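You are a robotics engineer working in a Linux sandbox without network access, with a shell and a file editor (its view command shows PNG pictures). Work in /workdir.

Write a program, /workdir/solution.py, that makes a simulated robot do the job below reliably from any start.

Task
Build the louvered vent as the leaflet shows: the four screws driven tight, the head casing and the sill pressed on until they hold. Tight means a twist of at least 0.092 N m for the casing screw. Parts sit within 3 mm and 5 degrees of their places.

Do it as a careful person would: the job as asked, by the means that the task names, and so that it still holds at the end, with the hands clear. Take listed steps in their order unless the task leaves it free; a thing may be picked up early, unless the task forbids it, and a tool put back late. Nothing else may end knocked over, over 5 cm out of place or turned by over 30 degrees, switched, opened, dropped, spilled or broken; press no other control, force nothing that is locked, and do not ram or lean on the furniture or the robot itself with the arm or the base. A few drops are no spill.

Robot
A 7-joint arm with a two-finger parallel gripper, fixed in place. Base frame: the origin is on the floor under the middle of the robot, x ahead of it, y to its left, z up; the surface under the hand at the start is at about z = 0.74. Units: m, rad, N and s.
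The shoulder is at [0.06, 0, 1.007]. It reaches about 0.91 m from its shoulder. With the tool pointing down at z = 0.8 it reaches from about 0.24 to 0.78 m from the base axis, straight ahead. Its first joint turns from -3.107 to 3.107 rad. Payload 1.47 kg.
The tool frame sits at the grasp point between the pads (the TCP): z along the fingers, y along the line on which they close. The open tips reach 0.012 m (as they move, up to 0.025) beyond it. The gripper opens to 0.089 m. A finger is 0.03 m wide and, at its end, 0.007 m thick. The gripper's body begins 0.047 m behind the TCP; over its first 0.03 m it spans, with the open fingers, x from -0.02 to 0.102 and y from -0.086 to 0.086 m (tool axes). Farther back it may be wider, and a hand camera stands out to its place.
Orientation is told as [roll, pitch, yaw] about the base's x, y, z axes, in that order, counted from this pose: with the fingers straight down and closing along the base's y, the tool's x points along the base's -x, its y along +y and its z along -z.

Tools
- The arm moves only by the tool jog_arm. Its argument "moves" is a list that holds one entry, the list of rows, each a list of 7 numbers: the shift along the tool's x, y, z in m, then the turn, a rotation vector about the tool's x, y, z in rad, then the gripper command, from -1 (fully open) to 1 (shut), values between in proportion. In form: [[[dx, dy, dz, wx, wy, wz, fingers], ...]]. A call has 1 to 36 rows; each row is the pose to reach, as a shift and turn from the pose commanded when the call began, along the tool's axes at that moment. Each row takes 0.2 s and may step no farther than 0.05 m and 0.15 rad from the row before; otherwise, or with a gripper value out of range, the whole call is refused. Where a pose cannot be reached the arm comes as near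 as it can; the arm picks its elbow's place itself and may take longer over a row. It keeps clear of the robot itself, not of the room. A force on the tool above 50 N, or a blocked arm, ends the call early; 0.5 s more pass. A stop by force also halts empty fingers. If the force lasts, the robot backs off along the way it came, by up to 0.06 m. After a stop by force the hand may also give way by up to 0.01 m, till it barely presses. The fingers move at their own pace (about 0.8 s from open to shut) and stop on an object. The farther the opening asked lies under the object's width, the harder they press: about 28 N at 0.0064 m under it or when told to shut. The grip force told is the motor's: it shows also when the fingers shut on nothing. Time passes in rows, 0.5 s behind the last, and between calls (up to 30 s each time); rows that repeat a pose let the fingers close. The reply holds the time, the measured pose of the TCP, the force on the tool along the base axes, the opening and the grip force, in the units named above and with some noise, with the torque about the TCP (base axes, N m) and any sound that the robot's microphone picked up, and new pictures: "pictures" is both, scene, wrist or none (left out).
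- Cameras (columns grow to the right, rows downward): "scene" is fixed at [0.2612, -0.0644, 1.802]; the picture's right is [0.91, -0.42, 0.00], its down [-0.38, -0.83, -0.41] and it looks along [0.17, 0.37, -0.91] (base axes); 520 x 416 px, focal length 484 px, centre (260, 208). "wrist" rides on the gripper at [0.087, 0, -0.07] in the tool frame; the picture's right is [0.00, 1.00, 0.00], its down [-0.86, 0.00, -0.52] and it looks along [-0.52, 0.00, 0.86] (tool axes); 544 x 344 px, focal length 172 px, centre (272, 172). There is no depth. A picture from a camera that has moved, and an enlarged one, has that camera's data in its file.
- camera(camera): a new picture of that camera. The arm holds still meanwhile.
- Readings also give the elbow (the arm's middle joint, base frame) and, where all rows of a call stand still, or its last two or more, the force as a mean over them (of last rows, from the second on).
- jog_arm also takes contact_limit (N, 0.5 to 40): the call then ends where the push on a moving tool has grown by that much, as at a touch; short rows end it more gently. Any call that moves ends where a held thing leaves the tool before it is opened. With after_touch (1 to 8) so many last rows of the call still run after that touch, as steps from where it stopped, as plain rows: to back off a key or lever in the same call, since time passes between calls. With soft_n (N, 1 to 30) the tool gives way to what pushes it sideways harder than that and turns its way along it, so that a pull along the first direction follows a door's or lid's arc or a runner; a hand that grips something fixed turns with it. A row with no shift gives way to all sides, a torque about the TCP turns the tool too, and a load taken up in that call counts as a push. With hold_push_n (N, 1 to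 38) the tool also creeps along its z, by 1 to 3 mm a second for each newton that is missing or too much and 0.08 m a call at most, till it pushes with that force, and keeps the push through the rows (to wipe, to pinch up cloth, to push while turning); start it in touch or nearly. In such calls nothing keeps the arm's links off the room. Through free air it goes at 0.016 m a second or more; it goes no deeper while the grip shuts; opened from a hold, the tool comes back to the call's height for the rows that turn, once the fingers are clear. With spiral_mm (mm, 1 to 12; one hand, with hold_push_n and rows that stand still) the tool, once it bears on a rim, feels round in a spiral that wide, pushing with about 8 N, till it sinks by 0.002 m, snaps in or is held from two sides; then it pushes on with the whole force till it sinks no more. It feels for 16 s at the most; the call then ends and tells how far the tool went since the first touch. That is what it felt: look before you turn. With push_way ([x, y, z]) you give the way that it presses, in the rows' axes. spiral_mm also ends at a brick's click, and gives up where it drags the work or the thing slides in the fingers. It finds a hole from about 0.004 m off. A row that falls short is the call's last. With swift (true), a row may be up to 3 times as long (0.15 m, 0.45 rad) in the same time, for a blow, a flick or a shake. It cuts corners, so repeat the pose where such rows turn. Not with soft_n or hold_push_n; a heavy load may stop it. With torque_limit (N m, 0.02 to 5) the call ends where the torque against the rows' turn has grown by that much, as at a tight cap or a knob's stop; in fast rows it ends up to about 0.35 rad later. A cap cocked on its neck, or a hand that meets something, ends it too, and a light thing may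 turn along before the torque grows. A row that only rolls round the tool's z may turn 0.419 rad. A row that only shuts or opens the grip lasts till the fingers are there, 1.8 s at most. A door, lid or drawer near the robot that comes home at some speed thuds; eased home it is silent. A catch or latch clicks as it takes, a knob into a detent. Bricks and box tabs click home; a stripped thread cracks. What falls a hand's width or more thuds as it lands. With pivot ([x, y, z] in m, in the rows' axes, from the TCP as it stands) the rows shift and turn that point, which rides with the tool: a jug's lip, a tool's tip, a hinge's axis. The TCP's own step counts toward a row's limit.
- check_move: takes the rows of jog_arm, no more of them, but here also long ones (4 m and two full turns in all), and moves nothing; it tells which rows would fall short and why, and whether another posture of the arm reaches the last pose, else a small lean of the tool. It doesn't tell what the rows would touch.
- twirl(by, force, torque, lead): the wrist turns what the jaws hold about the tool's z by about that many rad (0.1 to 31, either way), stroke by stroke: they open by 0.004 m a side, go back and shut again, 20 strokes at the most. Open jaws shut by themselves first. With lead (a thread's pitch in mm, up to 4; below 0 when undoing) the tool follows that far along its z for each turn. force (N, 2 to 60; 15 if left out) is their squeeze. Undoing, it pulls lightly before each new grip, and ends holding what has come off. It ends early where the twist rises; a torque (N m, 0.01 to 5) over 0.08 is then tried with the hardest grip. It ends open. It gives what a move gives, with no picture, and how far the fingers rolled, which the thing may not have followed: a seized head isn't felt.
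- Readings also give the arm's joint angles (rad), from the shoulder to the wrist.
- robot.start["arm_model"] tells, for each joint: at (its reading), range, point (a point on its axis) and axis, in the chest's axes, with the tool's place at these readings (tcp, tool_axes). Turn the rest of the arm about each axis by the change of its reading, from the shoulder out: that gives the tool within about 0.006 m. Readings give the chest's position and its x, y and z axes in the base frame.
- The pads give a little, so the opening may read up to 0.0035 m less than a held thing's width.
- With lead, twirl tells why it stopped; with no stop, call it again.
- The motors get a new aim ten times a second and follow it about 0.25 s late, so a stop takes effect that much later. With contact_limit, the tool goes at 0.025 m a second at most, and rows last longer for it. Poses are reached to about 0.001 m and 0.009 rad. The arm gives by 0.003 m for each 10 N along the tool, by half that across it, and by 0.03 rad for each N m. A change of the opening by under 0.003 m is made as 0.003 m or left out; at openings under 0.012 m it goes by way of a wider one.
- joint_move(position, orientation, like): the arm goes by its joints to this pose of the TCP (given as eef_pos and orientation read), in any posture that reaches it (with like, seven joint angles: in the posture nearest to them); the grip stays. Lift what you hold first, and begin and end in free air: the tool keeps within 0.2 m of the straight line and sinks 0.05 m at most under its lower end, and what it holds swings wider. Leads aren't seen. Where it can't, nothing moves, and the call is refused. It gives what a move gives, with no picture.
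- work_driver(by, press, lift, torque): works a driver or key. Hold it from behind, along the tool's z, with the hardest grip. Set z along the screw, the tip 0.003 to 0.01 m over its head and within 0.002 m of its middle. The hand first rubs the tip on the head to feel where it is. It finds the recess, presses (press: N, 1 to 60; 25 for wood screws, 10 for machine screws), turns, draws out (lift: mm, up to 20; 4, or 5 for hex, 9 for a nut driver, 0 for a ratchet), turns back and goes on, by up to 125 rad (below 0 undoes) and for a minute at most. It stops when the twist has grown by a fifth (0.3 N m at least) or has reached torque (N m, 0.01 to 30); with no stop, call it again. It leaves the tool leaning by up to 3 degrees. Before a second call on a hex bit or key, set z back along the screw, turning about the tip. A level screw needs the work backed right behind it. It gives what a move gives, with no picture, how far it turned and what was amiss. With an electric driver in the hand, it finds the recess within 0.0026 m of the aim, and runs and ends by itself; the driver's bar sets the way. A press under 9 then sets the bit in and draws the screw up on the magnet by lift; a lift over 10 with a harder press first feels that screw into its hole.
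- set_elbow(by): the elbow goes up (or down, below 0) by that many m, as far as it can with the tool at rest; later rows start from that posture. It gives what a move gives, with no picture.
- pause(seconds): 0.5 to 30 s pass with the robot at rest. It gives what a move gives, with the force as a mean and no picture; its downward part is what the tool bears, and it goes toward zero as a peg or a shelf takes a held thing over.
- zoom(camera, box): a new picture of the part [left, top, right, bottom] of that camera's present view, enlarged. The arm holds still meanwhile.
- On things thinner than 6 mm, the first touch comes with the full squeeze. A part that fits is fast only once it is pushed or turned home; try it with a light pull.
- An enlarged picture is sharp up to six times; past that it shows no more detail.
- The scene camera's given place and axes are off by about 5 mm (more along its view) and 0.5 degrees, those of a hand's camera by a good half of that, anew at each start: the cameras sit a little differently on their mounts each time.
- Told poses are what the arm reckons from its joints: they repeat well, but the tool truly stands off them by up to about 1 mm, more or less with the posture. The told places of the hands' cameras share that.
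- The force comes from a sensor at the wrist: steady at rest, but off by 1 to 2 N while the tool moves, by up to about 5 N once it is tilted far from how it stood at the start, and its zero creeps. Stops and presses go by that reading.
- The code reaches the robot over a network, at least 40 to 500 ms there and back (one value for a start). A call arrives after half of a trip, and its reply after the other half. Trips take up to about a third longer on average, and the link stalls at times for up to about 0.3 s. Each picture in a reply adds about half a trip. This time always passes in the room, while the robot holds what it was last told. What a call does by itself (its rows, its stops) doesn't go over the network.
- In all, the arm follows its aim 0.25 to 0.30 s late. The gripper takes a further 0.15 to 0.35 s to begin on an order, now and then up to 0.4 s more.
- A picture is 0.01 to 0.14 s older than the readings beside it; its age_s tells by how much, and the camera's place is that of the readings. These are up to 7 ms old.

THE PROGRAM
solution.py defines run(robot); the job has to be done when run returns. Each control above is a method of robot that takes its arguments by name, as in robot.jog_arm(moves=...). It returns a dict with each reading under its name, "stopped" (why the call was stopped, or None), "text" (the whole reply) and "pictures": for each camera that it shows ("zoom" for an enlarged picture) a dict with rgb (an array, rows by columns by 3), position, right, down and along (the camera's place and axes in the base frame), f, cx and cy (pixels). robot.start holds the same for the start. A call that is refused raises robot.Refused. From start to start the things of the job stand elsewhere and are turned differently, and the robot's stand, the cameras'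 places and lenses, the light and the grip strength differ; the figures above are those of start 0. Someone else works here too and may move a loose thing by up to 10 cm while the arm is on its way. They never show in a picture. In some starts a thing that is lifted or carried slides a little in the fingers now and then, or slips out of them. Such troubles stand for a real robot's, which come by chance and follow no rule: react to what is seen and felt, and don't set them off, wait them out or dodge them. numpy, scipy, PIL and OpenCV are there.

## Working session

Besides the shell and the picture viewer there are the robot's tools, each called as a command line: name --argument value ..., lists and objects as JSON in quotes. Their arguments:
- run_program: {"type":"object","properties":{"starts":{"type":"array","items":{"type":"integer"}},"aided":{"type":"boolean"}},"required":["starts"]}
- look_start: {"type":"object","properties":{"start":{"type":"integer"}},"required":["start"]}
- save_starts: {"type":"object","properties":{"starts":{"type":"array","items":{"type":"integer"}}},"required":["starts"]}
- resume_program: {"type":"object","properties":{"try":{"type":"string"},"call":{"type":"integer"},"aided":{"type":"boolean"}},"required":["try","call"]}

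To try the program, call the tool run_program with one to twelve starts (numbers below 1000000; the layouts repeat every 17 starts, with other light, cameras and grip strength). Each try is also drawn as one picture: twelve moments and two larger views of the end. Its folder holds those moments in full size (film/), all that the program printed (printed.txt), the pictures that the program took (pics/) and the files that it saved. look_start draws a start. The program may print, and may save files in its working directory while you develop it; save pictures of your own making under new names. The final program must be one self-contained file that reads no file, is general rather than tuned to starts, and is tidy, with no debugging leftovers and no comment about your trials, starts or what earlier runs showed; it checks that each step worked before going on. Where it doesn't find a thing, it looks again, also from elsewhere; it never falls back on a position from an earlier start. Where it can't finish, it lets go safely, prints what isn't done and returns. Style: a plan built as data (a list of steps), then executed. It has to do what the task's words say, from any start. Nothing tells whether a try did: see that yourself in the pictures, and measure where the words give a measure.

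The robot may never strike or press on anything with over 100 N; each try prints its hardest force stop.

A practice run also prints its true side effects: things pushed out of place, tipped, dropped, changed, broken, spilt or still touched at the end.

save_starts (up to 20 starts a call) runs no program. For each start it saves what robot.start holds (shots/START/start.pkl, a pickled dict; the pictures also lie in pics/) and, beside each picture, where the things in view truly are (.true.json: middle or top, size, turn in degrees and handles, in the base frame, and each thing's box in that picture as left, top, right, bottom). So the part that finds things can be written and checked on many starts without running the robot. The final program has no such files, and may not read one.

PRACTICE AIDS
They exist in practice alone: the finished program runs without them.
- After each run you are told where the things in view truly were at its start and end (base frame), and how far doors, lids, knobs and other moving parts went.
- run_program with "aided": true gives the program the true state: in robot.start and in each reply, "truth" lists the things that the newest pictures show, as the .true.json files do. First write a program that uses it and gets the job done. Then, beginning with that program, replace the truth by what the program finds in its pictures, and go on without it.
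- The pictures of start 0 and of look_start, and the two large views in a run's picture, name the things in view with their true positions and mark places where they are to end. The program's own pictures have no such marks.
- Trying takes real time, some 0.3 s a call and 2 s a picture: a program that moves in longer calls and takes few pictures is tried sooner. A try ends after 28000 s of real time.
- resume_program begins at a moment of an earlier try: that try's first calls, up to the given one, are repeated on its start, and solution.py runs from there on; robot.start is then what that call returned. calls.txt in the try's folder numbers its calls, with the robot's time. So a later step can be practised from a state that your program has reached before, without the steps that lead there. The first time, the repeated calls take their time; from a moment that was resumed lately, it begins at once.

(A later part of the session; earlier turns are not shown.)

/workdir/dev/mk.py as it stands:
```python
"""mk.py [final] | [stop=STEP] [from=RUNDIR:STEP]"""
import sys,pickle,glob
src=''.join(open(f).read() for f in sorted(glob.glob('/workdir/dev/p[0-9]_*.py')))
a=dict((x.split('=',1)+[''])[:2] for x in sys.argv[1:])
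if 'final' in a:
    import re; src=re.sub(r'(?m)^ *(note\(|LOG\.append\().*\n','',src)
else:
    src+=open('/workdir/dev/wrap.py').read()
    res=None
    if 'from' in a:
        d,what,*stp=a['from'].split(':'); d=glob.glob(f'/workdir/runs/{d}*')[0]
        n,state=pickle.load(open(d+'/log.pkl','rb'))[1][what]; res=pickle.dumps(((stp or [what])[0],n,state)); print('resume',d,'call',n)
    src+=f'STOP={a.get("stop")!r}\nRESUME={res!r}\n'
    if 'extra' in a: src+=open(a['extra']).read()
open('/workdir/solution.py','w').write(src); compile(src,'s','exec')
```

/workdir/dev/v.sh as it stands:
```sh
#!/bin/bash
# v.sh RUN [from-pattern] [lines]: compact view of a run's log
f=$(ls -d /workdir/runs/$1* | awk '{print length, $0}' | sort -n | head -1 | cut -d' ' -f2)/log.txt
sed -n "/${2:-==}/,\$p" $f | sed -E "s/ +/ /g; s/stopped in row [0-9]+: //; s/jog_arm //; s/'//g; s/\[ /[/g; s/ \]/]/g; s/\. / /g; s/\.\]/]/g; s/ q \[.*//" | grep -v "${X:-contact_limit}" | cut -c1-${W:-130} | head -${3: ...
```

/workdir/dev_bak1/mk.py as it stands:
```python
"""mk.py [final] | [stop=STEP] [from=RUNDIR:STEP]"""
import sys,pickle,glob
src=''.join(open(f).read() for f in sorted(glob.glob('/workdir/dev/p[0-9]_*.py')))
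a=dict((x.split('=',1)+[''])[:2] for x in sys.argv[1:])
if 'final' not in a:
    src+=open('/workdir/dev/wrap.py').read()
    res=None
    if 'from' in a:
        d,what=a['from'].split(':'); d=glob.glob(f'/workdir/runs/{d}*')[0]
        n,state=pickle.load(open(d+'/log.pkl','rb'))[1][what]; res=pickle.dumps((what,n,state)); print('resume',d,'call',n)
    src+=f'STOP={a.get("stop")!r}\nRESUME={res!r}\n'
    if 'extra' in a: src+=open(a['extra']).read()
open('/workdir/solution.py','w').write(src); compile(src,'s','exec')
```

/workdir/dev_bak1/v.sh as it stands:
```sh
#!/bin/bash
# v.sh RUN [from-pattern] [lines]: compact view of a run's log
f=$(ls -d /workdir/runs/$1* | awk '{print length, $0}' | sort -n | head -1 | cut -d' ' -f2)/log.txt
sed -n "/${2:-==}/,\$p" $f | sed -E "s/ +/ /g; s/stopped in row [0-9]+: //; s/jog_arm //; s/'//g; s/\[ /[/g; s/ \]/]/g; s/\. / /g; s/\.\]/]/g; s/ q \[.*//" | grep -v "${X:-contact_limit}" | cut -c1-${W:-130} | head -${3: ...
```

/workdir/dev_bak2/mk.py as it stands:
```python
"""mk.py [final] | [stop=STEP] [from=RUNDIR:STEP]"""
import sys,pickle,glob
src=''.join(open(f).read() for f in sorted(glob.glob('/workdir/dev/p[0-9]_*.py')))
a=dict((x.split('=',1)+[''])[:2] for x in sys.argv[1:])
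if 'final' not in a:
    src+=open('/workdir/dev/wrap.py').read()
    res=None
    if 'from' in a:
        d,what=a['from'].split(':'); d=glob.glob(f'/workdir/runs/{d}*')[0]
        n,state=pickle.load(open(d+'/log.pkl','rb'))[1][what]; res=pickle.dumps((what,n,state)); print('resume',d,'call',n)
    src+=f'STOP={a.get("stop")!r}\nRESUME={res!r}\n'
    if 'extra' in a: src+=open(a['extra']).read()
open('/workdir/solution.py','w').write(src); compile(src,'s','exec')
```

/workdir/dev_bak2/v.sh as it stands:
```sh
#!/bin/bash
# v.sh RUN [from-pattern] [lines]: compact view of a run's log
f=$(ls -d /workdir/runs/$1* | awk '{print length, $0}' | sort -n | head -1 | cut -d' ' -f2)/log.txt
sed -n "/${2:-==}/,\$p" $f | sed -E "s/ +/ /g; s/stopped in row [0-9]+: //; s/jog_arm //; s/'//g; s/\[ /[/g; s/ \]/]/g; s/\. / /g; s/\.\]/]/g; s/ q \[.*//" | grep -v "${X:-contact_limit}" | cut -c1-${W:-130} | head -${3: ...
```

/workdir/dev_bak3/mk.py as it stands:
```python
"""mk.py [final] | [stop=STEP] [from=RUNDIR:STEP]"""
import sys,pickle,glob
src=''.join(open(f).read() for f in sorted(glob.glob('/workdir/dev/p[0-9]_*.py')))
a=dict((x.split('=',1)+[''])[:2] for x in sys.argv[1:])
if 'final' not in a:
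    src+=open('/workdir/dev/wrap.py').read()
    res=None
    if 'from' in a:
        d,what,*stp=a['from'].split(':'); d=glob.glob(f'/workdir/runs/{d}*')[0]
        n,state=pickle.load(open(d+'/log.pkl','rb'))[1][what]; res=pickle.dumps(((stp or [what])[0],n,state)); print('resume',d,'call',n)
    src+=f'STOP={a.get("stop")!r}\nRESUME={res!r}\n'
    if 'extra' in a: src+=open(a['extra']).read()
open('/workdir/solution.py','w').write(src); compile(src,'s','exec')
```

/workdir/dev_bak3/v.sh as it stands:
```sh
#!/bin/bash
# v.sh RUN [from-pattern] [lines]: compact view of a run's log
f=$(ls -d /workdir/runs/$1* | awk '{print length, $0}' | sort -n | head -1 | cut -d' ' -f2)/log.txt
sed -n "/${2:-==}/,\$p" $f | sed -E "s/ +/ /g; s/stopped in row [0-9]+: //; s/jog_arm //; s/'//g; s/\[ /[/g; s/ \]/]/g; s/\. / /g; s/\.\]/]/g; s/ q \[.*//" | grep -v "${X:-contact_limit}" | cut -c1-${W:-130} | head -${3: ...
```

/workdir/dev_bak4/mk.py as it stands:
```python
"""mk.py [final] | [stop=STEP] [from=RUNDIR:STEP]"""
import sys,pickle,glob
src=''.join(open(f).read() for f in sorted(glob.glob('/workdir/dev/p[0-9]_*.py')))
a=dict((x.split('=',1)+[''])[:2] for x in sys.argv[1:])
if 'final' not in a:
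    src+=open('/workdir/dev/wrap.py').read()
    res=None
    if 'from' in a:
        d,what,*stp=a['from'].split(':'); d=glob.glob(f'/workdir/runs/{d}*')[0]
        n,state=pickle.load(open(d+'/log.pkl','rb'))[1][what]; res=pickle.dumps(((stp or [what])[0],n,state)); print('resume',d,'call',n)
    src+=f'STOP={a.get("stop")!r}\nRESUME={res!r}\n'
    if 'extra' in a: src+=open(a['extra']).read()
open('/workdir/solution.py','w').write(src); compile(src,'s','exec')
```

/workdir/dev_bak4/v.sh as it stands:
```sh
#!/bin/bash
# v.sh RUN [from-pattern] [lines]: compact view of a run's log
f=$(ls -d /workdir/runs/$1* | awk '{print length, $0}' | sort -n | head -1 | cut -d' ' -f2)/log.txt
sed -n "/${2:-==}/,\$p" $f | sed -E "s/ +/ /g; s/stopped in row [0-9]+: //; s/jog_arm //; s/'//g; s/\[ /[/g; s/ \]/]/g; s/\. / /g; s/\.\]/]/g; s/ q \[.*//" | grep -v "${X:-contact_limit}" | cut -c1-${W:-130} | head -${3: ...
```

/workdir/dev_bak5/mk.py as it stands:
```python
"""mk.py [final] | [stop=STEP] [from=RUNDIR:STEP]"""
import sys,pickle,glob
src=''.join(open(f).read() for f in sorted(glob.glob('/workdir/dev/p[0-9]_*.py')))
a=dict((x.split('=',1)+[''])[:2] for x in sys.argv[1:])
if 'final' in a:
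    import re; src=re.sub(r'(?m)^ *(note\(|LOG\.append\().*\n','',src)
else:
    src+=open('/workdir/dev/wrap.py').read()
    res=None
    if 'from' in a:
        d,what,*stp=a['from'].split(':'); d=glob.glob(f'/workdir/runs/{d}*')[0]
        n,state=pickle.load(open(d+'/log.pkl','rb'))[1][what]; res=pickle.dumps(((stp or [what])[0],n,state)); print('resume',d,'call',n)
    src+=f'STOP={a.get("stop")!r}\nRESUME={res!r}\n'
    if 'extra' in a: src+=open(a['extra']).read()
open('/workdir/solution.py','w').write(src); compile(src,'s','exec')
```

```bash
cd /workdir/dev; W=200 ./v.sh 068 "== sill" 70
```

```text
[534] == sill t None
[537] search dark [(0.57, 359, -125), (0.47, 357, -156)]
[539] search dark [(0.60, 359, -125), (0.50, 357, -156), (0.45, 362, -93)]
[540] fit sill share 0.93 at [359.8 -125.3 0] d [-0.7 -0.5 0] [0 0 2.2]
[540] fit sill share 0.93 at [359.8 -125.3 0] d [0.7 0.5 0] [0 0 2.2]
[544] fit sill share 0.65 at [359.9 -125 0] d [0.3 -0.1 0] [0 0 0]
[546] feel short 0.3 tcp [357.7 -159.7 34.9]
[547] shut sill True 22.8 tool z [0 -0 -100]
[553] DROPPED sill 0.8 [-85.5 -27.8 89.4]
[553] PRINT sill: the sill slipped out of the fingers
[556] search dark [(0.48, -77, -7), (0.43, -107, -45), (0.40, -58, 17)]
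[557] fit sill share 0.47 at [-77.8 -9.2 0] d [-2.5 -1 0] [0 0 0.2]
[557] fit sill share 0.47 at [-77.8 -9.2 0] d [2.5 1 0] [0 0 0.2]
[558] fit sill share 0.38 at [-106.1 -44.7 0] d [0.5 -0.5 0] [0 0 -0.2]
[558] fit sill share 0.38 at [-106.1 -44.7 0] d [-0.5 0.5 0] [0 0 -0.2]
[559] fit sill share 0.06 at [-51 24.7 0] d [10.5 -0.5 0] [0 0 0.1]
[559] fit sill share 0.06 at [-51 24.7 0] d [-10.5 0.5 0] [0 0 0.1]
[570] FITS [0.29 -0.8, 0.29 -0.8, 0.41 0.8, 0.41 0.8]
[570] SURVEY sill 0.633280393584083 0.4071899338268858 [-93.7 -25.3 77.9] [[-0.6 0.6 0.5]
 [-0.8 -0.5 -0.3]
 [0.1 -0.6 0.8]]
[573] fit sill share 0.45 at [-98.6 -18.4 66.7] d [-3.8 0.4 0] [-0 -0 1]
[575] feel short 0.0 tcp [-73.4 -21 92.4]
[576] shut sill True 23.6 tool z [-55 31 -78]
[577] {} stop: the held thing left the tool; the commanded pose is now the measured one [] F [0.0, -0.6, -1.4] M [0.19, 0.03, -0.01] gap 0.0 z 0.894
[577] FOLLOW the held thing left the tool; the commanded pose is now the measured one
[577] PRINT sill: the sill slipped out of the fingers
[580] search dark [(0.35, -133, -28), (0.29, -163, -49), (0.28, -108, -11)]
[583] UNWIND [1.4 0.1 -1.1 2.4 1.3 1.1 -2.4] [0.4 0 -0.1 2.4 1.3 1.1 -2.3] took 2.1000000000000227
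[594] FITS [0.54 -0.8, 0.54 -0.8, 0.40 0.8, 0.40 0.8]
[594] SURVEY sill 0.7202966871162428 0.39721984681873096 [-113.4 -24 72] [[-0.8 0.4 0.3]
 [-0.5 -0.6 -0.5]
 [-0 -0.6 0.8]]
[597] fit sill share 0.01 at [-124.5 -19.8 62.2] d [7.3 -1.2 0] [-0 0 -0.1]
[597] PRINT sill: the sill is no longer seen where it was
[600] search dark [(0.36, -130, -28), (0.30, -154, -47), (0.28, -101, -3)]
[601] fit sill share 0.14 at [-123 -31.8 0] d [-3.6 7.4 0] [0 0 -4.1]
[601] fit sill share 0.14 at [-123 -31.8 0] d [3.6 -7.4 0] [0 0 -4.1]
[604] UNWIND [1.4 0.1 -1.1 2.4 1.3 1.1 -2.4] [0.3 0 0 2.4 1.3 1.1 -2.3] took 2.0
[614] FITS [0.64 1.0, 0.64 1.0, 0.67 -1.0, 0.68 -1.0]
[614] SURVEY sill 0.7249922679129908 0.6392609578827214 [-112.4 -19 62.9] [[-0.8 0.5 0.2]
 [-0.6 -0.8 -0.2]
 [0 -0.3 1]]
[617] fit sill share 0.68 at [-114.8 -15.7 50.1] d [-0.2 -0.1 -0] [-0 -0 -0.7]
[619] feel short 0.3 tcp [-98.8 -18.8 86.9]
[620] closed to 28.0
[621] shut sill False 38.8 tool z [-18 23 -96]
[622] PRINT sill: the fingers missed the sill
[625] search dark [(0.36, -129, -27), (0.31, -153, -47), (0.28, -178, -63)]
[626] fit sill share 0.35 at [-128 -25.9 0] d [-2.1 -0.3 0] [0 0 -4.2]
[626] fit sill share 0.35 at [-128 -25.9 0] d [2.1 0.3 0] [0 0 -4.2]
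[627] PRINT sill: no way to take or shift the sill
[630] search dark [(0.37, -130, -31), (0.31, -153, -50), (0.28, -181, -65)]
[631] fit sill share 0.00 at [-126.2 -29.1 0] d [-4 0.7 0] [0 0 -0.6]
[631] fit sill share 0.00 at [-126.2 -29.1 0] d [4 -0.7 0] [0 0 -0.6]
[633] search dark [(0.36, -128, -27), (0.31, -152, -46), (0.29, -177, -63)]
[634] fit sill share 0.00 at [-125.4 -29.6 0] d [-0.9 3.8 0] [0 0 -4.6]
[634] fit sill share 0.00 at [-125.4 -29.6 0] d [0.9 -3.8 0] [0 0 -4.6]
[636] search dark [(0.35, -131, -30), (0.30, -157, -47), (0.28, -108, -11)]
[637] fit sill share 0.00 at [-131 -28.7 0] d [-0.8 -0.7 0] [0 0 -1.6]
[637] fit sill share 0.00 at [-131 -28.7 0] d [0.8 0.7 0] [0 0 -1.6]
[639] search dark [(0.34, -132, -28), (0.29, -158, -45), (0.28, -103, -7)]
[641] UNWIND [0.8 -0.2 -0.8 2.3 -0.3 0.6 0.2] [0.1 -0.2 0 2.3 -0 0.6 0] took 1.7999999999999545
[643] search dark [(0.18, 406, -99), (0.18, 404, -135), (0.13, 408, -67)]
[645] search dark [(0.18, 406, -112), (0.17, 402, -142)]
[647] search dark [(0.27, 348, 70), (0.24, 314, 83)]
[649] UNWIND [0.7 -0.2 0.6 2 0.2 0.9 -0.1] [1.4 -0.2 0 2 0 0.9 -0] took 2.300000000000182
[651] search dark [(0.17, -364, -108), (0.17, -279, 65)]
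[653] search dark [(0.19, 49, -31), (0.16, -15, -31)]
[653] PRINT sill: no sill was found
```

View /workdir/runs/068_start61/film.png

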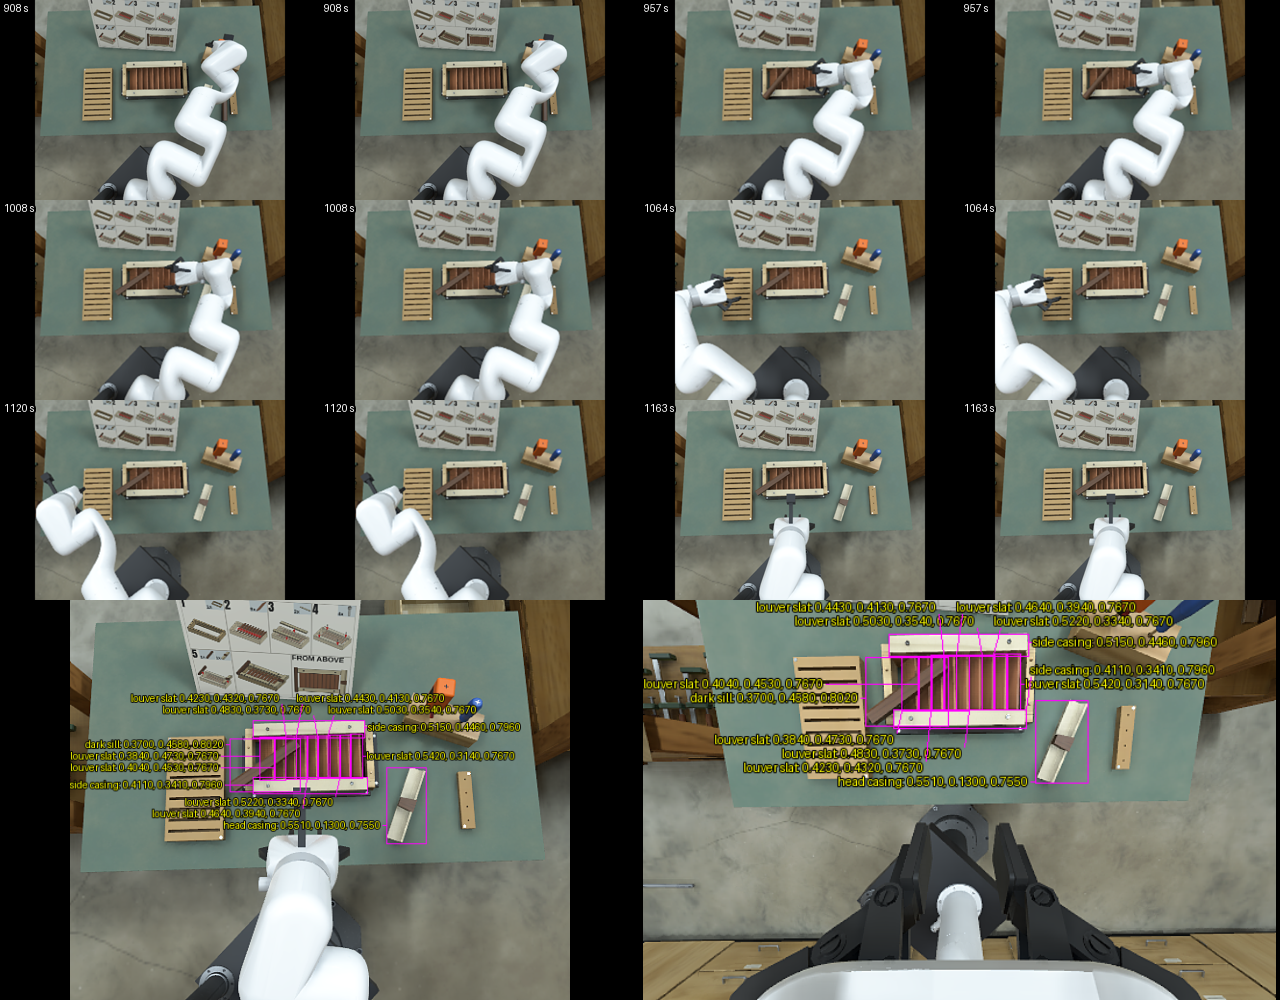

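```bash
cd /workdir/dev; python3 mk.py
```

```text
(no output)
```

run_program --starts '[63,64,65,66,67,68,69,70,71,72,73,74]'

```text
start 63: the program ran to its end; ended at 1135 s after 577 calls; force stops 0; side effects: none; picture: runs/069_start63/film.png
truly, at the start (base frame, m): louver slat middle [0.161, 0.373, 0.774], turned 45.0 degrees; louver slat middle [0.181, 0.393, 0.774], turned 45.0 degrees; louver slat middle [0.201, 0.413, 0.774], turned 45.0 degrees; louver slat middle [0.221, 0.433, 0.774], turned 45.0 degrees; louver slat middle [0.241, 0.452, 0.774], turned 45.0 degrees; louver slat middle [0.26, 0.472, 0.774], turned 45.0 degrees; louver slat middle [0.28, 0.492, 0.774], turned 45.0 degrees; louver slat middle [0.3, 0.512, 0.774], turned 45.0 degrees; louver slat middle [0.32, 0.532, 0.774], turned 45.0 degrees; side casing middle [0.302, 0.157, 0.746], turned -45.0 degrees; side casing middle [0.439, 0.146, 0.746], turned -42.0 degrees; head casing middle [0.587, -0.011, 0.755], turned -49.0 degrees; dark sill middle [0.643, -0.035, 0.753], turned -45.0 degrees; casing screw middle [0.412, 0.024, 0.743], turned -146.0 degrees; electric cross screwdriver middle [0.7, 0.144, 0.899], turned -37.0 degrees; way bar (green end pushed in: it drives in; red: o middle [0.698, 0.141, 0.848], slid to 0.005 (shut -0.005, open 0.005)
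truly, at the end (base frame, m): louver slat middle [0.42, 0.366, 0.767], turned 135.0 degrees; louver slat middle [0.579, 0.207, 0.767], turned -45.0 degrees; louver slat middle [0.558, 0.227, 0.767], turned -45.0 degrees; louver slat middle [0.539, 0.247, 0.767], turned -45.0 degrees; louver slat middle [0.519, 0.267, 0.767], turned -45.0 degrees; louver slat middle [0.499, 0.286, 0.767], turned -45.0 degrees; louver slat middle [0.479, 0.306, 0.767], turned -45.0 degrees; louver slat middle [0.459, 0.326, 0.767], turned -45.0 degrees; louver slat middle [0.44, 0.346, 0.767], turned -45.0 degrees; side casing middle [0.552, 0.339, 0.796], turned -45.0 degrees; side casing middle [0.447, 0.234, 0.796], turned -45.0 degrees; head casing middle [0.616, 0.169, 0.805], turned -45.0 degrees; dark sill middle [0.389, 0.396, 0.804], turned -45.0 degrees; vent frame middle [0.499, 0.286, 0.769], turned -45.0 degrees; electric cross screwdriver middle [0.699, 0.142, 0.899], turned -36.0 degrees; way bar (green end pushed in: it drives in; red: o middle [0.696, 0.139, 0.848], slid to 0.005 (shut -0.005, open 0.005)
truly, parts that move: way bar (green end pushed in: it drives in; red: o slides from -5 (shut) to 5 (open) mm: 5 at the start, 5 to 5 on the way, 5 at the end; electric cross screwdriver shaft turns from 0 (shut) to 360 (open) degrees: -13.9 at the start, -7590.5 to -13.9 on the way, -7590.4 at the end
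[577] The vent is built.

start 64: the program ran to its end; ended at 992 s after 583 calls; force stops 0; side effects: none; picture: runs/069_start64/film.png
truly, at the start (base frame, m): louver slat middle [0.055, 0.479, 0.774], turned 45.0 degrees; louver slat middle [0.075, 0.499, 0.774], turned 45.0 degrees; louver slat middle [0.095, 0.519, 0.774], turned 45.0 degrees; louver slat middle [0.115, 0.539, 0.774], turned 45.0 degrees; louver slat middle [0.134, 0.559, 0.774], turned 45.0 degrees; louver slat middle [0.154, 0.578, 0.774], turned 45.0 degrees; louver slat middle [0.174, 0.598, 0.774], turned 45.0 degrees; louver slat middle [0.194, 0.618, 0.774], turned 45.0 degrees; louver slat middle [0.214, 0.638, 0.774], turned 45.0 degrees; side casing middle [0.254, 0.204, 0.746], turned -48.0 degrees; side casing middle [0.3, 0.302, 0.746], turned -46.0 degrees; head casing middle [0.48, 0.166, 0.755], turned -45.0 degrees; dark sill middle [0.551, 0.045, 0.753], turned -39.0 degrees; electric cross screwdriver middle [0.629, 0.278, 0.899], turned -55.0 degrees; way bar (green end pushed in: it drives in; red: o middle [0.625, 0.275, 0.848], slid to 0.005 (shut -0.005, open 0.005); vent frame middle [0.392, 0.392, 0.769], turned -45.0 degrees
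truly, at the end (base frame, m): louver slat middle [0.314, 0.472, 0.767], turned -45.0 degrees; louver slat middle [0.472, 0.314, 0.767], turned -45.0 degrees; louver slat middle [0.452, 0.334, 0.767], turned -45.0 degrees; louver slat middle [0.432, 0.353, 0.767], turned -45.0 degrees; louver slat middle [0.412, 0.373, 0.767], turned -45.0 degrees; louver slat middle [0.393, 0.393, 0.767], turned -45.0 degrees; louver slat middle [0.373, 0.413, 0.767], turned -45.0 degrees; louver slat middle [0.353, 0.432, 0.767], turned -45.0 degrees; louver slat middle [0.334, 0.452, 0.767], turned -45.0 degrees; side casing middle [0.445, 0.445, 0.796], turned -45.0 degrees; side casing middle [0.341, 0.34, 0.796], turned -45.0 degrees; head casing middle [0.51, 0.276, 0.805], turned -45.0 degrees; dark sill middle [0.283, 0.503, 0.804], turned -45.0 degrees; vent frame middle [0.393, 0.393, 0.769], turned -45.0 degrees; electric cross screwdriver middle [0.632, 0.277, 0.899], turned -54.0 degrees; way bar (green end pushed in: it drives in; red: o middle [0.627, 0.274, 0.849], slid to 0.005 (shut -0.005, open 0.005)
truly, parts that move: way bar (green end pushed in: it drives in; red: o slides from -5 (shut) to 5 (open) mm: 5 at the start, 5 to 5 on the way, 5 at the end; electric cross screwdriver shaft turns from 0 (shut) to 360 (open) degrees: 0.4 at the start, -7538.4 to 0.4 on the way, -7538.4 at the end
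[120] slat 4: the slat slipped out of the fingers
[583] The vent is built.

start 65: the program ran to its end; ended at 1226 s after 625 calls; force stops 0; side effects: none; picture: runs/069_start65/film.png
truly, at the start (base frame, m): louver slat middle [0.232, 0.515, 0.774], turned 45.0 degrees; louver slat middle [0.252, 0.535, 0.774], turned 45.0 degrees; louver slat middle [0.272, 0.554, 0.774], turned 45.0 degrees; louver slat middle [0.291, 0.574, 0.774], turned 45.0 degrees; louver slat middle [0.311, 0.594, 0.774], turned 45.0 degrees; louver slat middle [0.331, 0.614, 0.774], turned 45.0 degrees; louver slat middle [0.351, 0.633, 0.774], turned 45.0 degrees; louver slat middle [0.371, 0.653, 0.774], turned 45.0 degrees; louver slat middle [0.39, 0.673, 0.774], turned 45.0 degrees; side casing middle [0.426, 0.254, 0.746], turned -41.0 degrees; side casing middle [0.458, 0.363, 0.746], turned -41.0 degrees; head casing middle [0.659, 0.18, 0.755], turned 154.0 degrees; dark sill middle [0.765, 0.113, 0.753], turned -43.0 degrees
truly, at the end (base frame, m): louver slat middle [0.49, 0.508, 0.767], turned -45.0 degrees; louver slat middle [0.648, 0.349, 0.767], turned -45.0 degrees; louver slat middle [0.629, 0.369, 0.767], turned -45.0 degrees; louver slat middle [0.609, 0.389, 0.767], turned -45.0 degrees; louver slat middle [0.589, 0.408, 0.767], turned -45.0 degrees; louver slat middle [0.569, 0.429, 0.767], turned -45.0 degrees; louver slat middle [0.55, 0.449, 0.767], turned -45.0 degrees; louver slat middle [0.53, 0.468, 0.767], turned -45.0 degrees; louver slat middle [0.51, 0.488, 0.767], turned -45.0 degrees; side casing middle [0.517, 0.376, 0.796], turned -45.0 degrees; side casing middle [0.622, 0.481, 0.796], turned 135.0 degrees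; head casing middle [0.686, 0.311, 0.805], turned -45.0 degrees; dark sill middle [0.459, 0.539, 0.804], turned -45.0 degrees; vent frame middle [0.569, 0.428, 0.769], turned -45.0 degrees; electric cross screwdriver middle [0.873, 0.307, 0.899], turned -87.0 degrees; vent leaflet middle [0.73, 0.651, 0.873], turned -41.0 degrees
truly, parts that move: way bar (green end pushed in: it drives in; red: o slides from -5 (shut) to 5 (open) mm: 5 at the start, 5 to 5 on the way, 5 at the end; electric cross screwdriver shaft turns from 0 (shut) to 360 (open) degrees: -0 at the start, -7694.7 to -0 on the way, -7694.7 at the end
[226] far side casing: the fingers missed the side casing
[237] far side casing: the fingers missed the side casing
[357] stand screw 2: the fingers missed the screw
[625] The vent is built.

start 66: the program ran to its end; ended at 1093 s after 632 calls; force stops 0; side effects: none; picture: runs/069_start66/film.png
truly, at the start (base frame, m): louver slat middle [0.328, 0.2, 0.774], turned 0.0 degrees; louver slat middle [0.356, 0.2, 0.774], turned 0.0 degrees; louver slat middle [0.384, 0.2, 0.774], turned 0.0 degrees; louver slat middle [0.412, 0.2, 0.774], turned 0.0 degrees; louver slat middle [0.44, 0.2, 0.774], turned 0.0 degrees; louver slat middle [0.468, 0.2, 0.774], turned 0.0 degrees; louver slat middle [0.496, 0.2, 0.774], turned 0.0 degrees; louver slat middle [0.524, 0.2, 0.774], turned 0.0 degrees; louver slat middle [0.552, 0.2, 0.774], turned 0.0 degrees; side casing middle [0.289, -0.032, 0.746], turned -87.0 degrees; side casing middle [0.379, -0.128, 0.746], turned -95.0 degrees; head casing middle [0.363, -0.357, 0.755], turned -79.0 degrees; dark sill middle [0.38, -0.43, 0.753], turned -90.0 degrees; casing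 screw middle [0.497, -0.524, 0.743], turned -75.0 degrees; vent frame middle [0.505, -0.1, 0.769], turned -90.0 degrees
truly, at the end (base frame, m): louver slat middle [0.506, 0.012, 0.767], turned 90.0 degrees; louver slat middle [0.505, -0.212, 0.767], turned 90.0 degrees; louver slat middle [0.506, -0.184, 0.767], turned 90.0 degrees; louver slat middle [0.506, -0.156, 0.767], turned 90.0 degrees; louver slat middle [0.505, -0.128, 0.767], turned -90.0 degrees; louver slat middle [0.506, -0.1, 0.767], turned -90.0 degrees; louver slat middle [0.506, -0.072, 0.767], turned -90.0 degrees; louver slat middle [0.506, -0.044, 0.767], turned -90.0 degrees; louver slat middle [0.506, -0.016, 0.767], turned -90.0 degrees; side casing middle [0.579, -0.101, 0.796], turned -90.0 degrees; side casing middle [0.431, -0.1, 0.796], turned -90.0 degrees; head casing middle [0.505, -0.266, 0.805], turned -90.0 degrees; dark sill middle [0.506, 0.056, 0.804], turned -90.0 degrees; vent frame middle [0.505, -0.1, 0.769], turned -90.0 degrees; vent leaflet middle [0.75, -0.08, 0.873], turned -83.0 degrees; electric cross screwdriver middle [0.584, -0.405, 0.899], turned -54.0 degrees
truly, parts that move: way bar (green end pushed in: it drives in; red: o slides from -5 (shut) to 5 (open) mm: 5 at the start, 5 to 5 on the way, 5 at the end; electric cross screwdriver shaft turns from 0 (shut) to 360 (open) degrees: -0 at the start, -1886.3 to -0 on the way, -1886.3 at the end
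[264] near side casing: the fingers missed the side casing
[403] stand screw 3: the screw slipped out of the fingers
[632] The vent is built.

start 67: the program ran to its end; ended at 1079 s after 591 calls; force stops 0; side effects: none; picture: runs/069_start67/film.png
truly, at the start (base frame, m): louver slat middle [0.161, 0.515, 0.774], turned 45.0 degrees; louver slat middle [0.181, 0.535, 0.774], turned 45.0 degrees; louver slat middle [0.201, 0.554, 0.774], turned 45.0 degrees; louver slat middle [0.221, 0.574, 0.774], turned 45.0 degrees; louver slat middle [0.241, 0.594, 0.774], turned 45.0 degrees; louver slat middle [0.26, 0.614, 0.774], turned 45.0 degrees; louver slat middle [0.28, 0.634, 0.774], turned 45.0 degrees; louver slat middle [0.3, 0.653, 0.774], turned 45.0 degrees; louver slat middle [0.32, 0.673, 0.774], turned 45.0 degrees; side casing middle [0.312, 0.304, 0.746], turned -49.0 degrees; side casing middle [0.354, 0.383, 0.746], turned -45.0 degrees; head casing middle [0.582, 0.163, 0.755], turned -44.0 degrees; dark sill middle [0.643, 0.089, 0.753], turned -56.0 degrees; vent frame middle [0.499, 0.428, 0.769], turned -45.0 degrees; electric cross screwdriver middle [0.805, 0.285, 0.899], turned -73.0 degrees
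truly, at the end (base frame, m): louver slat middle [0.42, 0.508, 0.767], turned -45.0 degrees; louver slat middle [0.577, 0.349, 0.767], turned -45.0 degrees; louver slat middle [0.558, 0.369, 0.767], turned -45.0 degrees; louver slat middle [0.538, 0.388, 0.767], turned -45.0 degrees; louver slat middle [0.518, 0.408, 0.767], turned -45.0 degrees; louver slat middle [0.499, 0.429, 0.767], turned -45.0 degrees; louver slat middle [0.479, 0.449, 0.767], turned -45.0 degrees; louver slat middle [0.459, 0.468, 0.767], turned -45.0 degrees; louver slat middle [0.439, 0.488, 0.767], turned -45.0 degrees; side casing middle [0.447, 0.376, 0.796], turned 135.0 degrees; side casing middle [0.551, 0.481, 0.796], turned 135.0 degrees; head casing middle [0.616, 0.311, 0.805], turned -45.0 degrees; dark sill middle [0.388, 0.539, 0.804], turned -45.0 degrees; vent frame middle [0.499, 0.428, 0.769], turned -45.0 degrees; vent leaflet middle [0.677, 0.589, 0.873], turned -57.0 degrees; electric cross screwdriver middle [0.804, 0.282, 0.899], turned -84.0 degrees
truly, parts that move: way bar (green end pushed in: it drives in; red: o slides from -5 (shut) to 5 (open) mm: 5 at the start, 5 to 5 on the way, 5 at the end; electric cross screwdriver shaft turns from 0 (shut) to 360 (open) degrees: 0 at the start, -5659.6 to 0 on the way, -5659.6 at the end
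[591] The vent is built.

start 68: the program ran to its end; ended at 1162 s after 589 calls; force stops 0; side effects: none; picture: runs/069_start68/film.png
truly, at the start (base frame, m): louver slat middle [0.126, 0.55, 0.774], turned 45.0 degrees; louver slat middle [0.146, 0.57, 0.774], turned 45.0 degrees; louver slat middle [0.166, 0.59, 0.774], turned 45.0 degrees; louver slat middle [0.185, 0.609, 0.774], turned 45.0 degrees; louver slat middle [0.205, 0.629, 0.774], turned 45.0 degrees; louver slat middle [0.225, 0.649, 0.774], turned 45.0 degrees; louver slat middle [0.245, 0.669, 0.774], turned 45.0 degrees; louver slat middle [0.265, 0.689, 0.774], turned 45.0 degrees; louver slat middle [0.284, 0.708, 0.774], turned 45.0 degrees; side casing middle [0.297, 0.303, 0.746], turned -45.0 degrees; side casing middle [0.331, 0.399, 0.746], turned 135.0 degrees; head casing middle [0.563, 0.205, 0.755], turned -46.0 degrees; dark sill middle [0.608, 0.11, 0.753], turned 138.0 degrees; casing screw middle [0.435, 0.152, 0.743], turned -135.0 degrees; casing screw middle [0.654, -0.005, 0.743], turned -93.0 degrees; vent frame middle [0.463, 0.463, 0.769], turned -45.0 degrees
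truly, at the end (base frame, m): louver slat middle [0.384, 0.543, 0.767], turned -45.0 degrees; louver slat middle [0.542, 0.384, 0.767], turned -45.0 degrees; louver slat middle [0.522, 0.404, 0.767], turned -45.0 degrees; louver slat middle [0.503, 0.424, 0.767], turned -45.0 degrees; louver slat middle [0.483, 0.444, 0.767], turned -45.0 degrees; louver slat middle [0.463, 0.464, 0.767], turned -45.0 degrees; louver slat middle [0.444, 0.484, 0.767], turned -45.0 degrees; louver slat middle [0.424, 0.504, 0.767], turned -45.0 degrees; louver slat middle [0.404, 0.523, 0.767], turned -45.0 degrees; side casing middle [0.411, 0.412, 0.796], turned -45.0 degrees; side casing middle [0.516, 0.516, 0.796], turned -45.0 degrees; head casing middle [0.58, 0.347, 0.805], turned -45.0 degrees; dark sill middle [0.353, 0.574, 0.804], turned 135.0 degrees; vent frame middle [0.463, 0.464, 0.769], turned -45.0 degrees; electric cross screwdriver middle [0.749, 0.337, 0.899], turned -26.0 degrees; vent leaflet middle [0.569, 0.7, 0.873], turned -46.0 degrees
truly, parts that move: way bar (green end pushed in: it drives in; red: o slides from -5 (shut) to 5 (open) mm: 5 at the start, 5 to 5 on the way, 5 at the end
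[589] The vent is built.

start 69: the program ran to its end; ended at 1326 s after 609 calls; force stops 0; side effects: none; picture: runs/069_start69/film.png
truly, at the start (base frame, m): louver slat middle [0.055, 0.55, 0.774], turned 45.0 degrees; louver slat middle [0.075, 0.57, 0.774], turned 45.0 degrees; louver slat middle [0.095, 0.59, 0.774], turned 45.0 degrees; louver slat middle [0.115, 0.61, 0.774], turned 45.0 degrees; louver slat middle [0.134, 0.629, 0.774], turned 45.0 degrees; louver slat middle [0.154, 0.649, 0.774], turned 45.0 degrees; louver slat middle [0.174, 0.669, 0.774], turned 45.0 degrees; louver slat middle [0.194, 0.689, 0.774], turned 45.0 degrees; louver slat middle [0.214, 0.708, 0.774], turned 45.0 degrees; side casing middle [0.229, 0.303, 0.746], turned -43.0 degrees; side casing middle [0.344, 0.324, 0.746], turned 136.0 degrees; head casing middle [0.478, 0.186, 0.755], turned -44.0 degrees; dark sill middle [0.77, 0.156, 0.753], turned -14.0 degrees; vent frame middle [0.393, 0.463, 0.769], turned -45.0 degrees; electric cross screwdriver middle [0.613, 0.307, 0.899], turned -24.0 degrees
truly, at the end (base frame, m): louver slat middle [0.313, 0.542, 0.767], turned -45.0 degrees; louver slat middle [0.472, 0.384, 0.767], turned -45.0 degrees; louver slat middle [0.453, 0.405, 0.767], turned -45.0 degrees; louver slat middle [0.432, 0.424, 0.767], turned -45.0 degrees; louver slat middle [0.413, 0.444, 0.767], turned -45.0 degrees; louver slat middle [0.393, 0.464, 0.767], turned -45.0 degrees; louver slat middle [0.373, 0.483, 0.767], turned -45.0 degrees; louver slat middle [0.354, 0.503, 0.767], turned -45.0 degrees; louver slat middle [0.334, 0.523, 0.767], turned -45.0 degrees; side casing middle [0.341, 0.411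, 0.796], turned -45.0 degrees; side casing middle [0.446, 0.516, 0.796], turned -45.0 degrees; head casing middle [0.51, 0.346, 0.805], turned -45.0 degrees; dark sill middle [0.283, 0.574, 0.804], turned -45.0 degrees; vent frame middle [0.393, 0.463, 0.769], turned -45.0 degrees; electric cross screwdriver middle [0.61, 0.308, 0.899], turned -24.0 degrees; way bar (green end pushed in: it drives in; red: o middle [0.609, 0.304, 0.848], slid to 0.005 (shut -0.005, open 0.005)
truly, parts that move: way bar (green end pushed in: it drives in; red: o slides from -5 (shut) to 5 (open) mm: 5 at the start, 5 to 5 on the way, 5 at the end; electric cross screwdriver shaft turns from 0 (shut) to 360 (open) degrees: -0.1 at the start, -7494.1 to -0.1 on the way, -7494.1 at the end
[230] far side casing: the fingers missed the side casing
[609] The vent is built.

start 70: the program ran to its end; ended at 1298 s after 769 calls; force stops 0; side effects: none; picture: runs/069_start70/film.png
truly, at the start (base frame, m): louver slat middle [0.197, 0.479, 0.774], turned 45.0 degrees; louver slat middle [0.216, 0.499, 0.774], turned 45.0 degrees; louver slat middle [0.236, 0.519, 0.774], turned 45.0 degrees; louver slat middle [0.256, 0.539, 0.774], turned 45.0 degrees; louver slat middle [0.276, 0.559, 0.774], turned 45.0 degrees; louver slat middle [0.296, 0.578, 0.774], turned 45.0 degrees; louver slat middle [0.315, 0.598, 0.774], turned 45.0 degrees; louver slat middle [0.335, 0.618, 0.774], turned 45.0 degrees; louver slat middle [0.355, 0.638, 0.774], turned 45.0 degrees; side casing middle [0.376, 0.235, 0.746], turned -45.0 degrees; side casing middle [0.365, 0.328, 0.746], turned -50.0 degrees; head casing middle [0.704, 0.172, 0.755], turned -45.0 degrees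; dark sill middle [0.744, 0.078, 0.753], turned -50.0 degrees; vent frame middle [0.534, 0.392, 0.769], turned -45.0 degrees
truly, at the end (base frame, m): louver slat middle [0.455, 0.472, 0.767], turned -45.0 degrees; louver slat middle [0.613, 0.313, 0.767], turned -45.0 degrees; louver slat middle [0.593, 0.333, 0.767], turned -45.0 degrees; louver slat middle [0.573, 0.353, 0.767], turned -45.0 degrees; louver slat middle [0.554, 0.373, 0.767], turned -45.0 degrees; louver slat middle [0.534, 0.393, 0.767], turned -45.0 degrees; louver slat middle [0.514, 0.413, 0.767], turned -45.0 degrees; louver slat middle [0.494, 0.432, 0.767], turned -45.0 degrees; louver slat middle [0.475, 0.453, 0.767], turned -45.0 degrees; side casing middle [0.586, 0.445, 0.796], turned 135.0 degrees; side casing middle [0.482, 0.34, 0.796], turned 135.0 degrees; head casing middle [0.651, 0.276, 0.805], turned -45.0 degrees; dark sill middle [0.424, 0.503, 0.804], turned -45.0 degrees; vent frame middle [0.534, 0.393, 0.769], turned -45.0 degrees; vent leaflet middle [0.633, 0.612, 0.873], turned -43.0 degrees; electric cross screwdriver middle [0.854, 0.284, 0.899], turned -22.0 degrees
truly, parts that move: way bar (green end pushed in: it drives in; red: o slides from -5 (shut) to 5 (open) mm: 5 at the start, 5 to 5 on the way, 5 at the end; electric cross screwdriver shaft turns from 0 (shut) to 360 (open) degrees: -14.2 at the start, -5672.7 to -14.2 on the way, -5672.7 at the end
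[245] near side casing: the side casing is no longer seen where it was
[267] near side casing: the side casing slipped out of the fingers
[685] put the driver back: the driver does not go into its stand
[769] The vent is built.

start 71: the program ran to its end; ended at 1227 s after 592 calls; force stops 0; side effects: none; picture: runs/069_start71/film.png
truly, at the start (base frame, m): louver slat middle [0.197, 0.409, 0.774], turned 45.0 degrees; louver slat middle [0.216, 0.428, 0.774], turned 45.0 degrees; louver slat middle [0.236, 0.448, 0.774], turned 45.0 degrees; louver slat middle [0.256, 0.468, 0.774], turned 45.0 degrees; louver slat middle [0.276, 0.488, 0.774], turned 45.0 degrees; louver slat middle [0.296, 0.508, 0.774], turned 45.0 degrees; louver slat middle [0.315, 0.527, 0.774], turned 45.0 degrees; louver slat middle [0.335, 0.547, 0.774], turned 45.0 degrees; louver slat middle [0.355, 0.567, 0.774], turned 45.0 degrees; side casing middle [0.298, 0.242, 0.746], turned -41.0 degrees; side casing middle [0.408, 0.248, 0.746], turned -44.0 degrees; head casing middle [0.598, 0.069, 0.755], turned -34.0 degrees; dark sill middle [0.7, 0.01, 0.753], turned -43.0 degrees; casing screw middle [0.879, -0.081, 0.743], turned 13.0 degrees
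truly, at the end (base frame, m): louver slat middle [0.456, 0.401, 0.767], turned -45.0 degrees; louver slat middle [0.614, 0.243, 0.767], turned -45.0 degrees; louver slat middle [0.594, 0.263, 0.767], turned -45.0 degrees; louver slat middle [0.575, 0.283, 0.767], turned -45.0 degrees; louver slat middle [0.555, 0.302, 0.767], turned -45.0 degrees; louver slat middle [0.534, 0.321, 0.767], turned -45.0 degrees; louver slat middle [0.515, 0.342, 0.767], turned -45.0 degrees; louver slat middle [0.495, 0.362, 0.767], turned -45.0 degrees; louver slat middle [0.475, 0.381, 0.767], turned -45.0 degrees; side casing middle [0.587, 0.374, 0.796], turned -45.0 degrees; side casing middle [0.482, 0.269, 0.796], turned 135.0 degrees; head casing middle [0.652, 0.205, 0.805], turned -45.0 degrees; dark sill middle [0.424, 0.432, 0.804], turned -45.0 degrees; vent frame middle [0.535, 0.322, 0.769], turned -45.0 degrees; vent leaflet middle [0.654, 0.519, 0.873], turned -50.0 degrees; electric cross screwdriver middle [0.795, 0.173, 0.899], turned -50.0 degrees
truly, parts that move: way bar (green end pushed in: it drives in; red: o slides from -5 (shut) to 5 (open) mm: 5 at the start, 5 to 5 on the way, 5 at the end
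[592] The vent is built.

start 72: the program ran to its end; ended at 1110 s after 605 calls; force stops 0; side effects: none; picture: runs/069_start72/film.png
truly, at the start (base frame, m): louver slat middle [0.126, 0.409, 0.774], turned 45.0 degrees; louver slat middle [0.146, 0.428, 0.774], turned 45.0 degrees; louver slat middle [0.166, 0.448, 0.774], turned 45.0 degrees; louver slat middle [0.185, 0.468, 0.774], turned 45.0 degrees; louver slat middle [0.205, 0.488, 0.774], turned 45.0 degrees; louver slat middle [0.225, 0.508, 0.774], turned 45.0 degrees; louver slat middle [0.245, 0.527, 0.774], turned 45.0 degrees; louver slat middle [0.265, 0.547, 0.774], turned 45.0 degrees; louver slat middle [0.284, 0.567, 0.774], turned 45.0 degrees; side casing middle [0.31, 0.173, 0.746], turned -39.0 degrees; side casing middle [0.379, 0.218, 0.746], turned -45.0 degrees; head casing middle [0.54, 0.049, 0.755], turned 116.0 degrees; dark sill middle [0.633, -0.005, 0.753], turned -37.0 degrees; electric cross screwdriver middle [0.676, 0.179, 0.899], turned -44.0 degrees; cross screwdriver middle [0.737, 0.122, 0.841], turned -44.0 degrees
truly, at the end (base frame, m): louver slat middle [0.384, 0.401, 0.767], turned -45.0 degrees; louver slat middle [0.543, 0.243, 0.767], turned -45.0 degrees; louver slat middle [0.523, 0.263, 0.767], turned -45.0 degrees; louver slat middle [0.503, 0.282, 0.767], turned -45.0 degrees; louver slat middle [0.483, 0.302, 0.767], turned -45.0 degrees; louver slat middle [0.464, 0.322, 0.767], turned -45.0 degrees; louver slat middle [0.444, 0.342, 0.767], turned -45.0 degrees; louver slat middle [0.424, 0.362, 0.767], turned -45.0 degrees; louver slat middle [0.404, 0.382, 0.767], turned -45.0 degrees; side casing middle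 [0.411, 0.269, 0.796], turned -45.0 degrees; side casing middle [0.516, 0.374, 0.796], turned -45.0 degrees; head casing middle [0.58, 0.205, 0.805], turned -45.0 degrees; dark sill middle [0.353, 0.432, 0.804], turned -45.0 degrees; vent frame middle [0.464, 0.322, 0.769], turned -45.0 degrees; electric cross screwdriver middle [0.675, 0.179, 0.899], turned -43.0 degrees; way bar (green end pushed in: it drives in; red: o middle [0.672, 0.175, 0.848], slid to 0.005 (shut -0.005, open 0.005)
truly, parts that move: way bar (green end pushed in: it drives in; red: o slides from -5 (shut) to 5 (open) mm: 5 at the start, 5 to 5 on the way, 5 at the end; electric cross screwdriver shaft turns from 0 (shut) to 360 (open) degrees: -0.4 at the start, -7427.3 to -0.4 on the way, -7427.3 at the end
[605] The vent is built.

start 73: the program ran to its end; ended at 1117 s after 603 calls; force stops 0; side effects: none; picture: runs/069_start73/film.png
truly, at the start (base frame, m): louver slat middle [0.161, 0.444, 0.774], turned 45.0 degrees; louver slat middle [0.181, 0.464, 0.774], turned 45.0 degrees; louver slat middle [0.201, 0.484, 0.774], turned 45.0 degrees; louver slat middle [0.221, 0.503, 0.774], turned 45.0 degrees; louver slat middle [0.241, 0.523, 0.774], turned 45.0 degrees; louver slat middle [0.26, 0.543, 0.774], turned 45.0 degrees; louver slat middle [0.28, 0.563, 0.774], turned 45.0 degrees; louver slat middle [0.3, 0.583, 0.774], turned 45.0 degrees; louver slat middle [0.32, 0.602, 0.774], turned 45.0 degrees; side casing middle [0.328, 0.215, 0.746], turned -47.0 degrees; side casing middle [0.345, 0.295, 0.746], turned -48.0 degrees; head casing middle [0.591, 0.105, 0.755], turned -45.0 degrees; dark sill middle [0.695, 0.054, 0.753], turned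 -45.0 degrees; casing screw middle [0.683, -0.151, 0.743], turned 60.0 degrees; casing screw middle [0.697, -0.082, 0.743], turned 103.0 degrees; casing screw middle [0.57, -0.019, 0.743], turned -142.0 degrees
truly, at the end (base frame, m): louver slat middle [0.42, 0.436, 0.767], turned -45.0 degrees; louver slat middle [0.578, 0.278, 0.767], turned -45.0 degrees; louver slat middle [0.558, 0.298, 0.767], turned -45.0 degrees; louver slat middle [0.539, 0.317, 0.767], turned -45.0 degrees; louver slat middle [0.519, 0.337, 0.767], turned -45.0 degrees; louver slat middle [0.499, 0.357, 0.767], turned -45.0 degrees; louver slat middle [0.479, 0.377, 0.767], turned -45.0 degrees; louver slat middle [0.46, 0.397, 0.767], turned -45.0 degrees; louver slat middle [0.44, 0.417, 0.767], turned -45.0 degrees; side casing middle [0.447, 0.305, 0.796], turned -45.0 degrees; side casing middle [0.552, 0.41, 0.796], turned 135.0 degrees; head casing middle [0.616, 0.24, 0.805], turned -45.0 degrees; dark sill middle [0.389, 0.467, 0.804], turned -45.0 degrees; vent frame middle [0.499, 0.357, 0.769], turned -45.0 degrees; vent leaflet middle [0.619, 0.549, 0.873], turned -41.0 degrees; electric cross screwdriver middle [0.784, 0.244, 0.899], turned -46.0 degrees
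[339] stand screw 2: the fingers missed the screw
[603] The vent is built.

start 74: the program ran to its end; ended at 1112 s after 596 calls; force stops 0; side effects: none; picture: runs/069_start74/film.png
truly, at the start (base frame, m): louver slat middle [0.091, 0.515, 0.774], turned 45.0 degrees; louver slat middle [0.11, 0.535, 0.774], turned 45.0 degrees; louver slat middle [0.13, 0.554, 0.774], turned 45.0 degrees; louver slat middle [0.15, 0.574, 0.774], turned 45.0 degrees; louver slat middle [0.17, 0.594, 0.774], turned 45.0 degrees; louver slat middle [0.19, 0.614, 0.774], turned 45.0 degrees; louver slat middle [0.209, 0.634, 0.774], turned 45.0 degrees; louver slat middle [0.229, 0.653, 0.774], turned 45.0 degrees; louver slat middle [0.249, 0.673, 0.774], turned 45.0 degrees; side casing middle [0.197, 0.334, 0.746], turned -47.0 degrees; side casing middle [0.365, 0.277, 0.746], turned -50.0 degrees; head casing middle [0.54, 0.151, 0.755], turned -43.0 degrees; dark sill middle [0.56, 0.09, 0.753], turned -46.0 degrees
truly, at the end (base frame, m): louver slat middle [0.349, 0.508, 0.767], turned -45.0 degrees; louver slat middle [0.507, 0.35, 0.767], turned -45.0 degrees; louver slat middle [0.487, 0.369, 0.767], turned -45.0 degrees; louver slat middle [0.467, 0.389, 0.767], turned -45.0 degrees; louver slat middle [0.448, 0.409, 0.767], turned -45.0 degrees; louver slat middle [0.427, 0.428, 0.767], turned -45.0 degrees; louver slat middle [0.408, 0.448, 0.767], turned -45.0 degrees; louver slat middle [0.388, 0.468, 0.767], turned -45.0 degrees; louver slat middle [0.368, 0.488, 0.767], turned -45.0 degrees; side casing middle [0.48, 0.481, 0.796], turned -45.0 degrees; side casing middle [0.375, 0.376, 0.796], turned 135.0 degrees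; head casing middle [0.545, 0.312, 0.805], turned -45.0 degrees; dark sill middle [0.318, 0.539, 0.804], turned -45.0 degrees; vent frame middle [0.428, 0.428, 0.769], turned -45.0 degrees; electric cross screwdriver middle [0.706, 0.298, 0.899], turned -23.0 degrees; vent leaflet middle [0.576, 0.615, 0.873], turned -35.0 degrees
truly, parts that move: way bar (green end pushed in: it drives in; red: o slides from -5 (shut) to 5 (open) mm: 5 at the start, 5 to 5 on the way, 5 at the end; electric cross screwdriver shaft turns from 0 (shut) to 360 (open) degrees: -0 at the start, -7597.4 to -0 on the way, -7597.4 at the end
[219] far side casing: the side casing is no longer seen where it was
[596] The vent is built.
```

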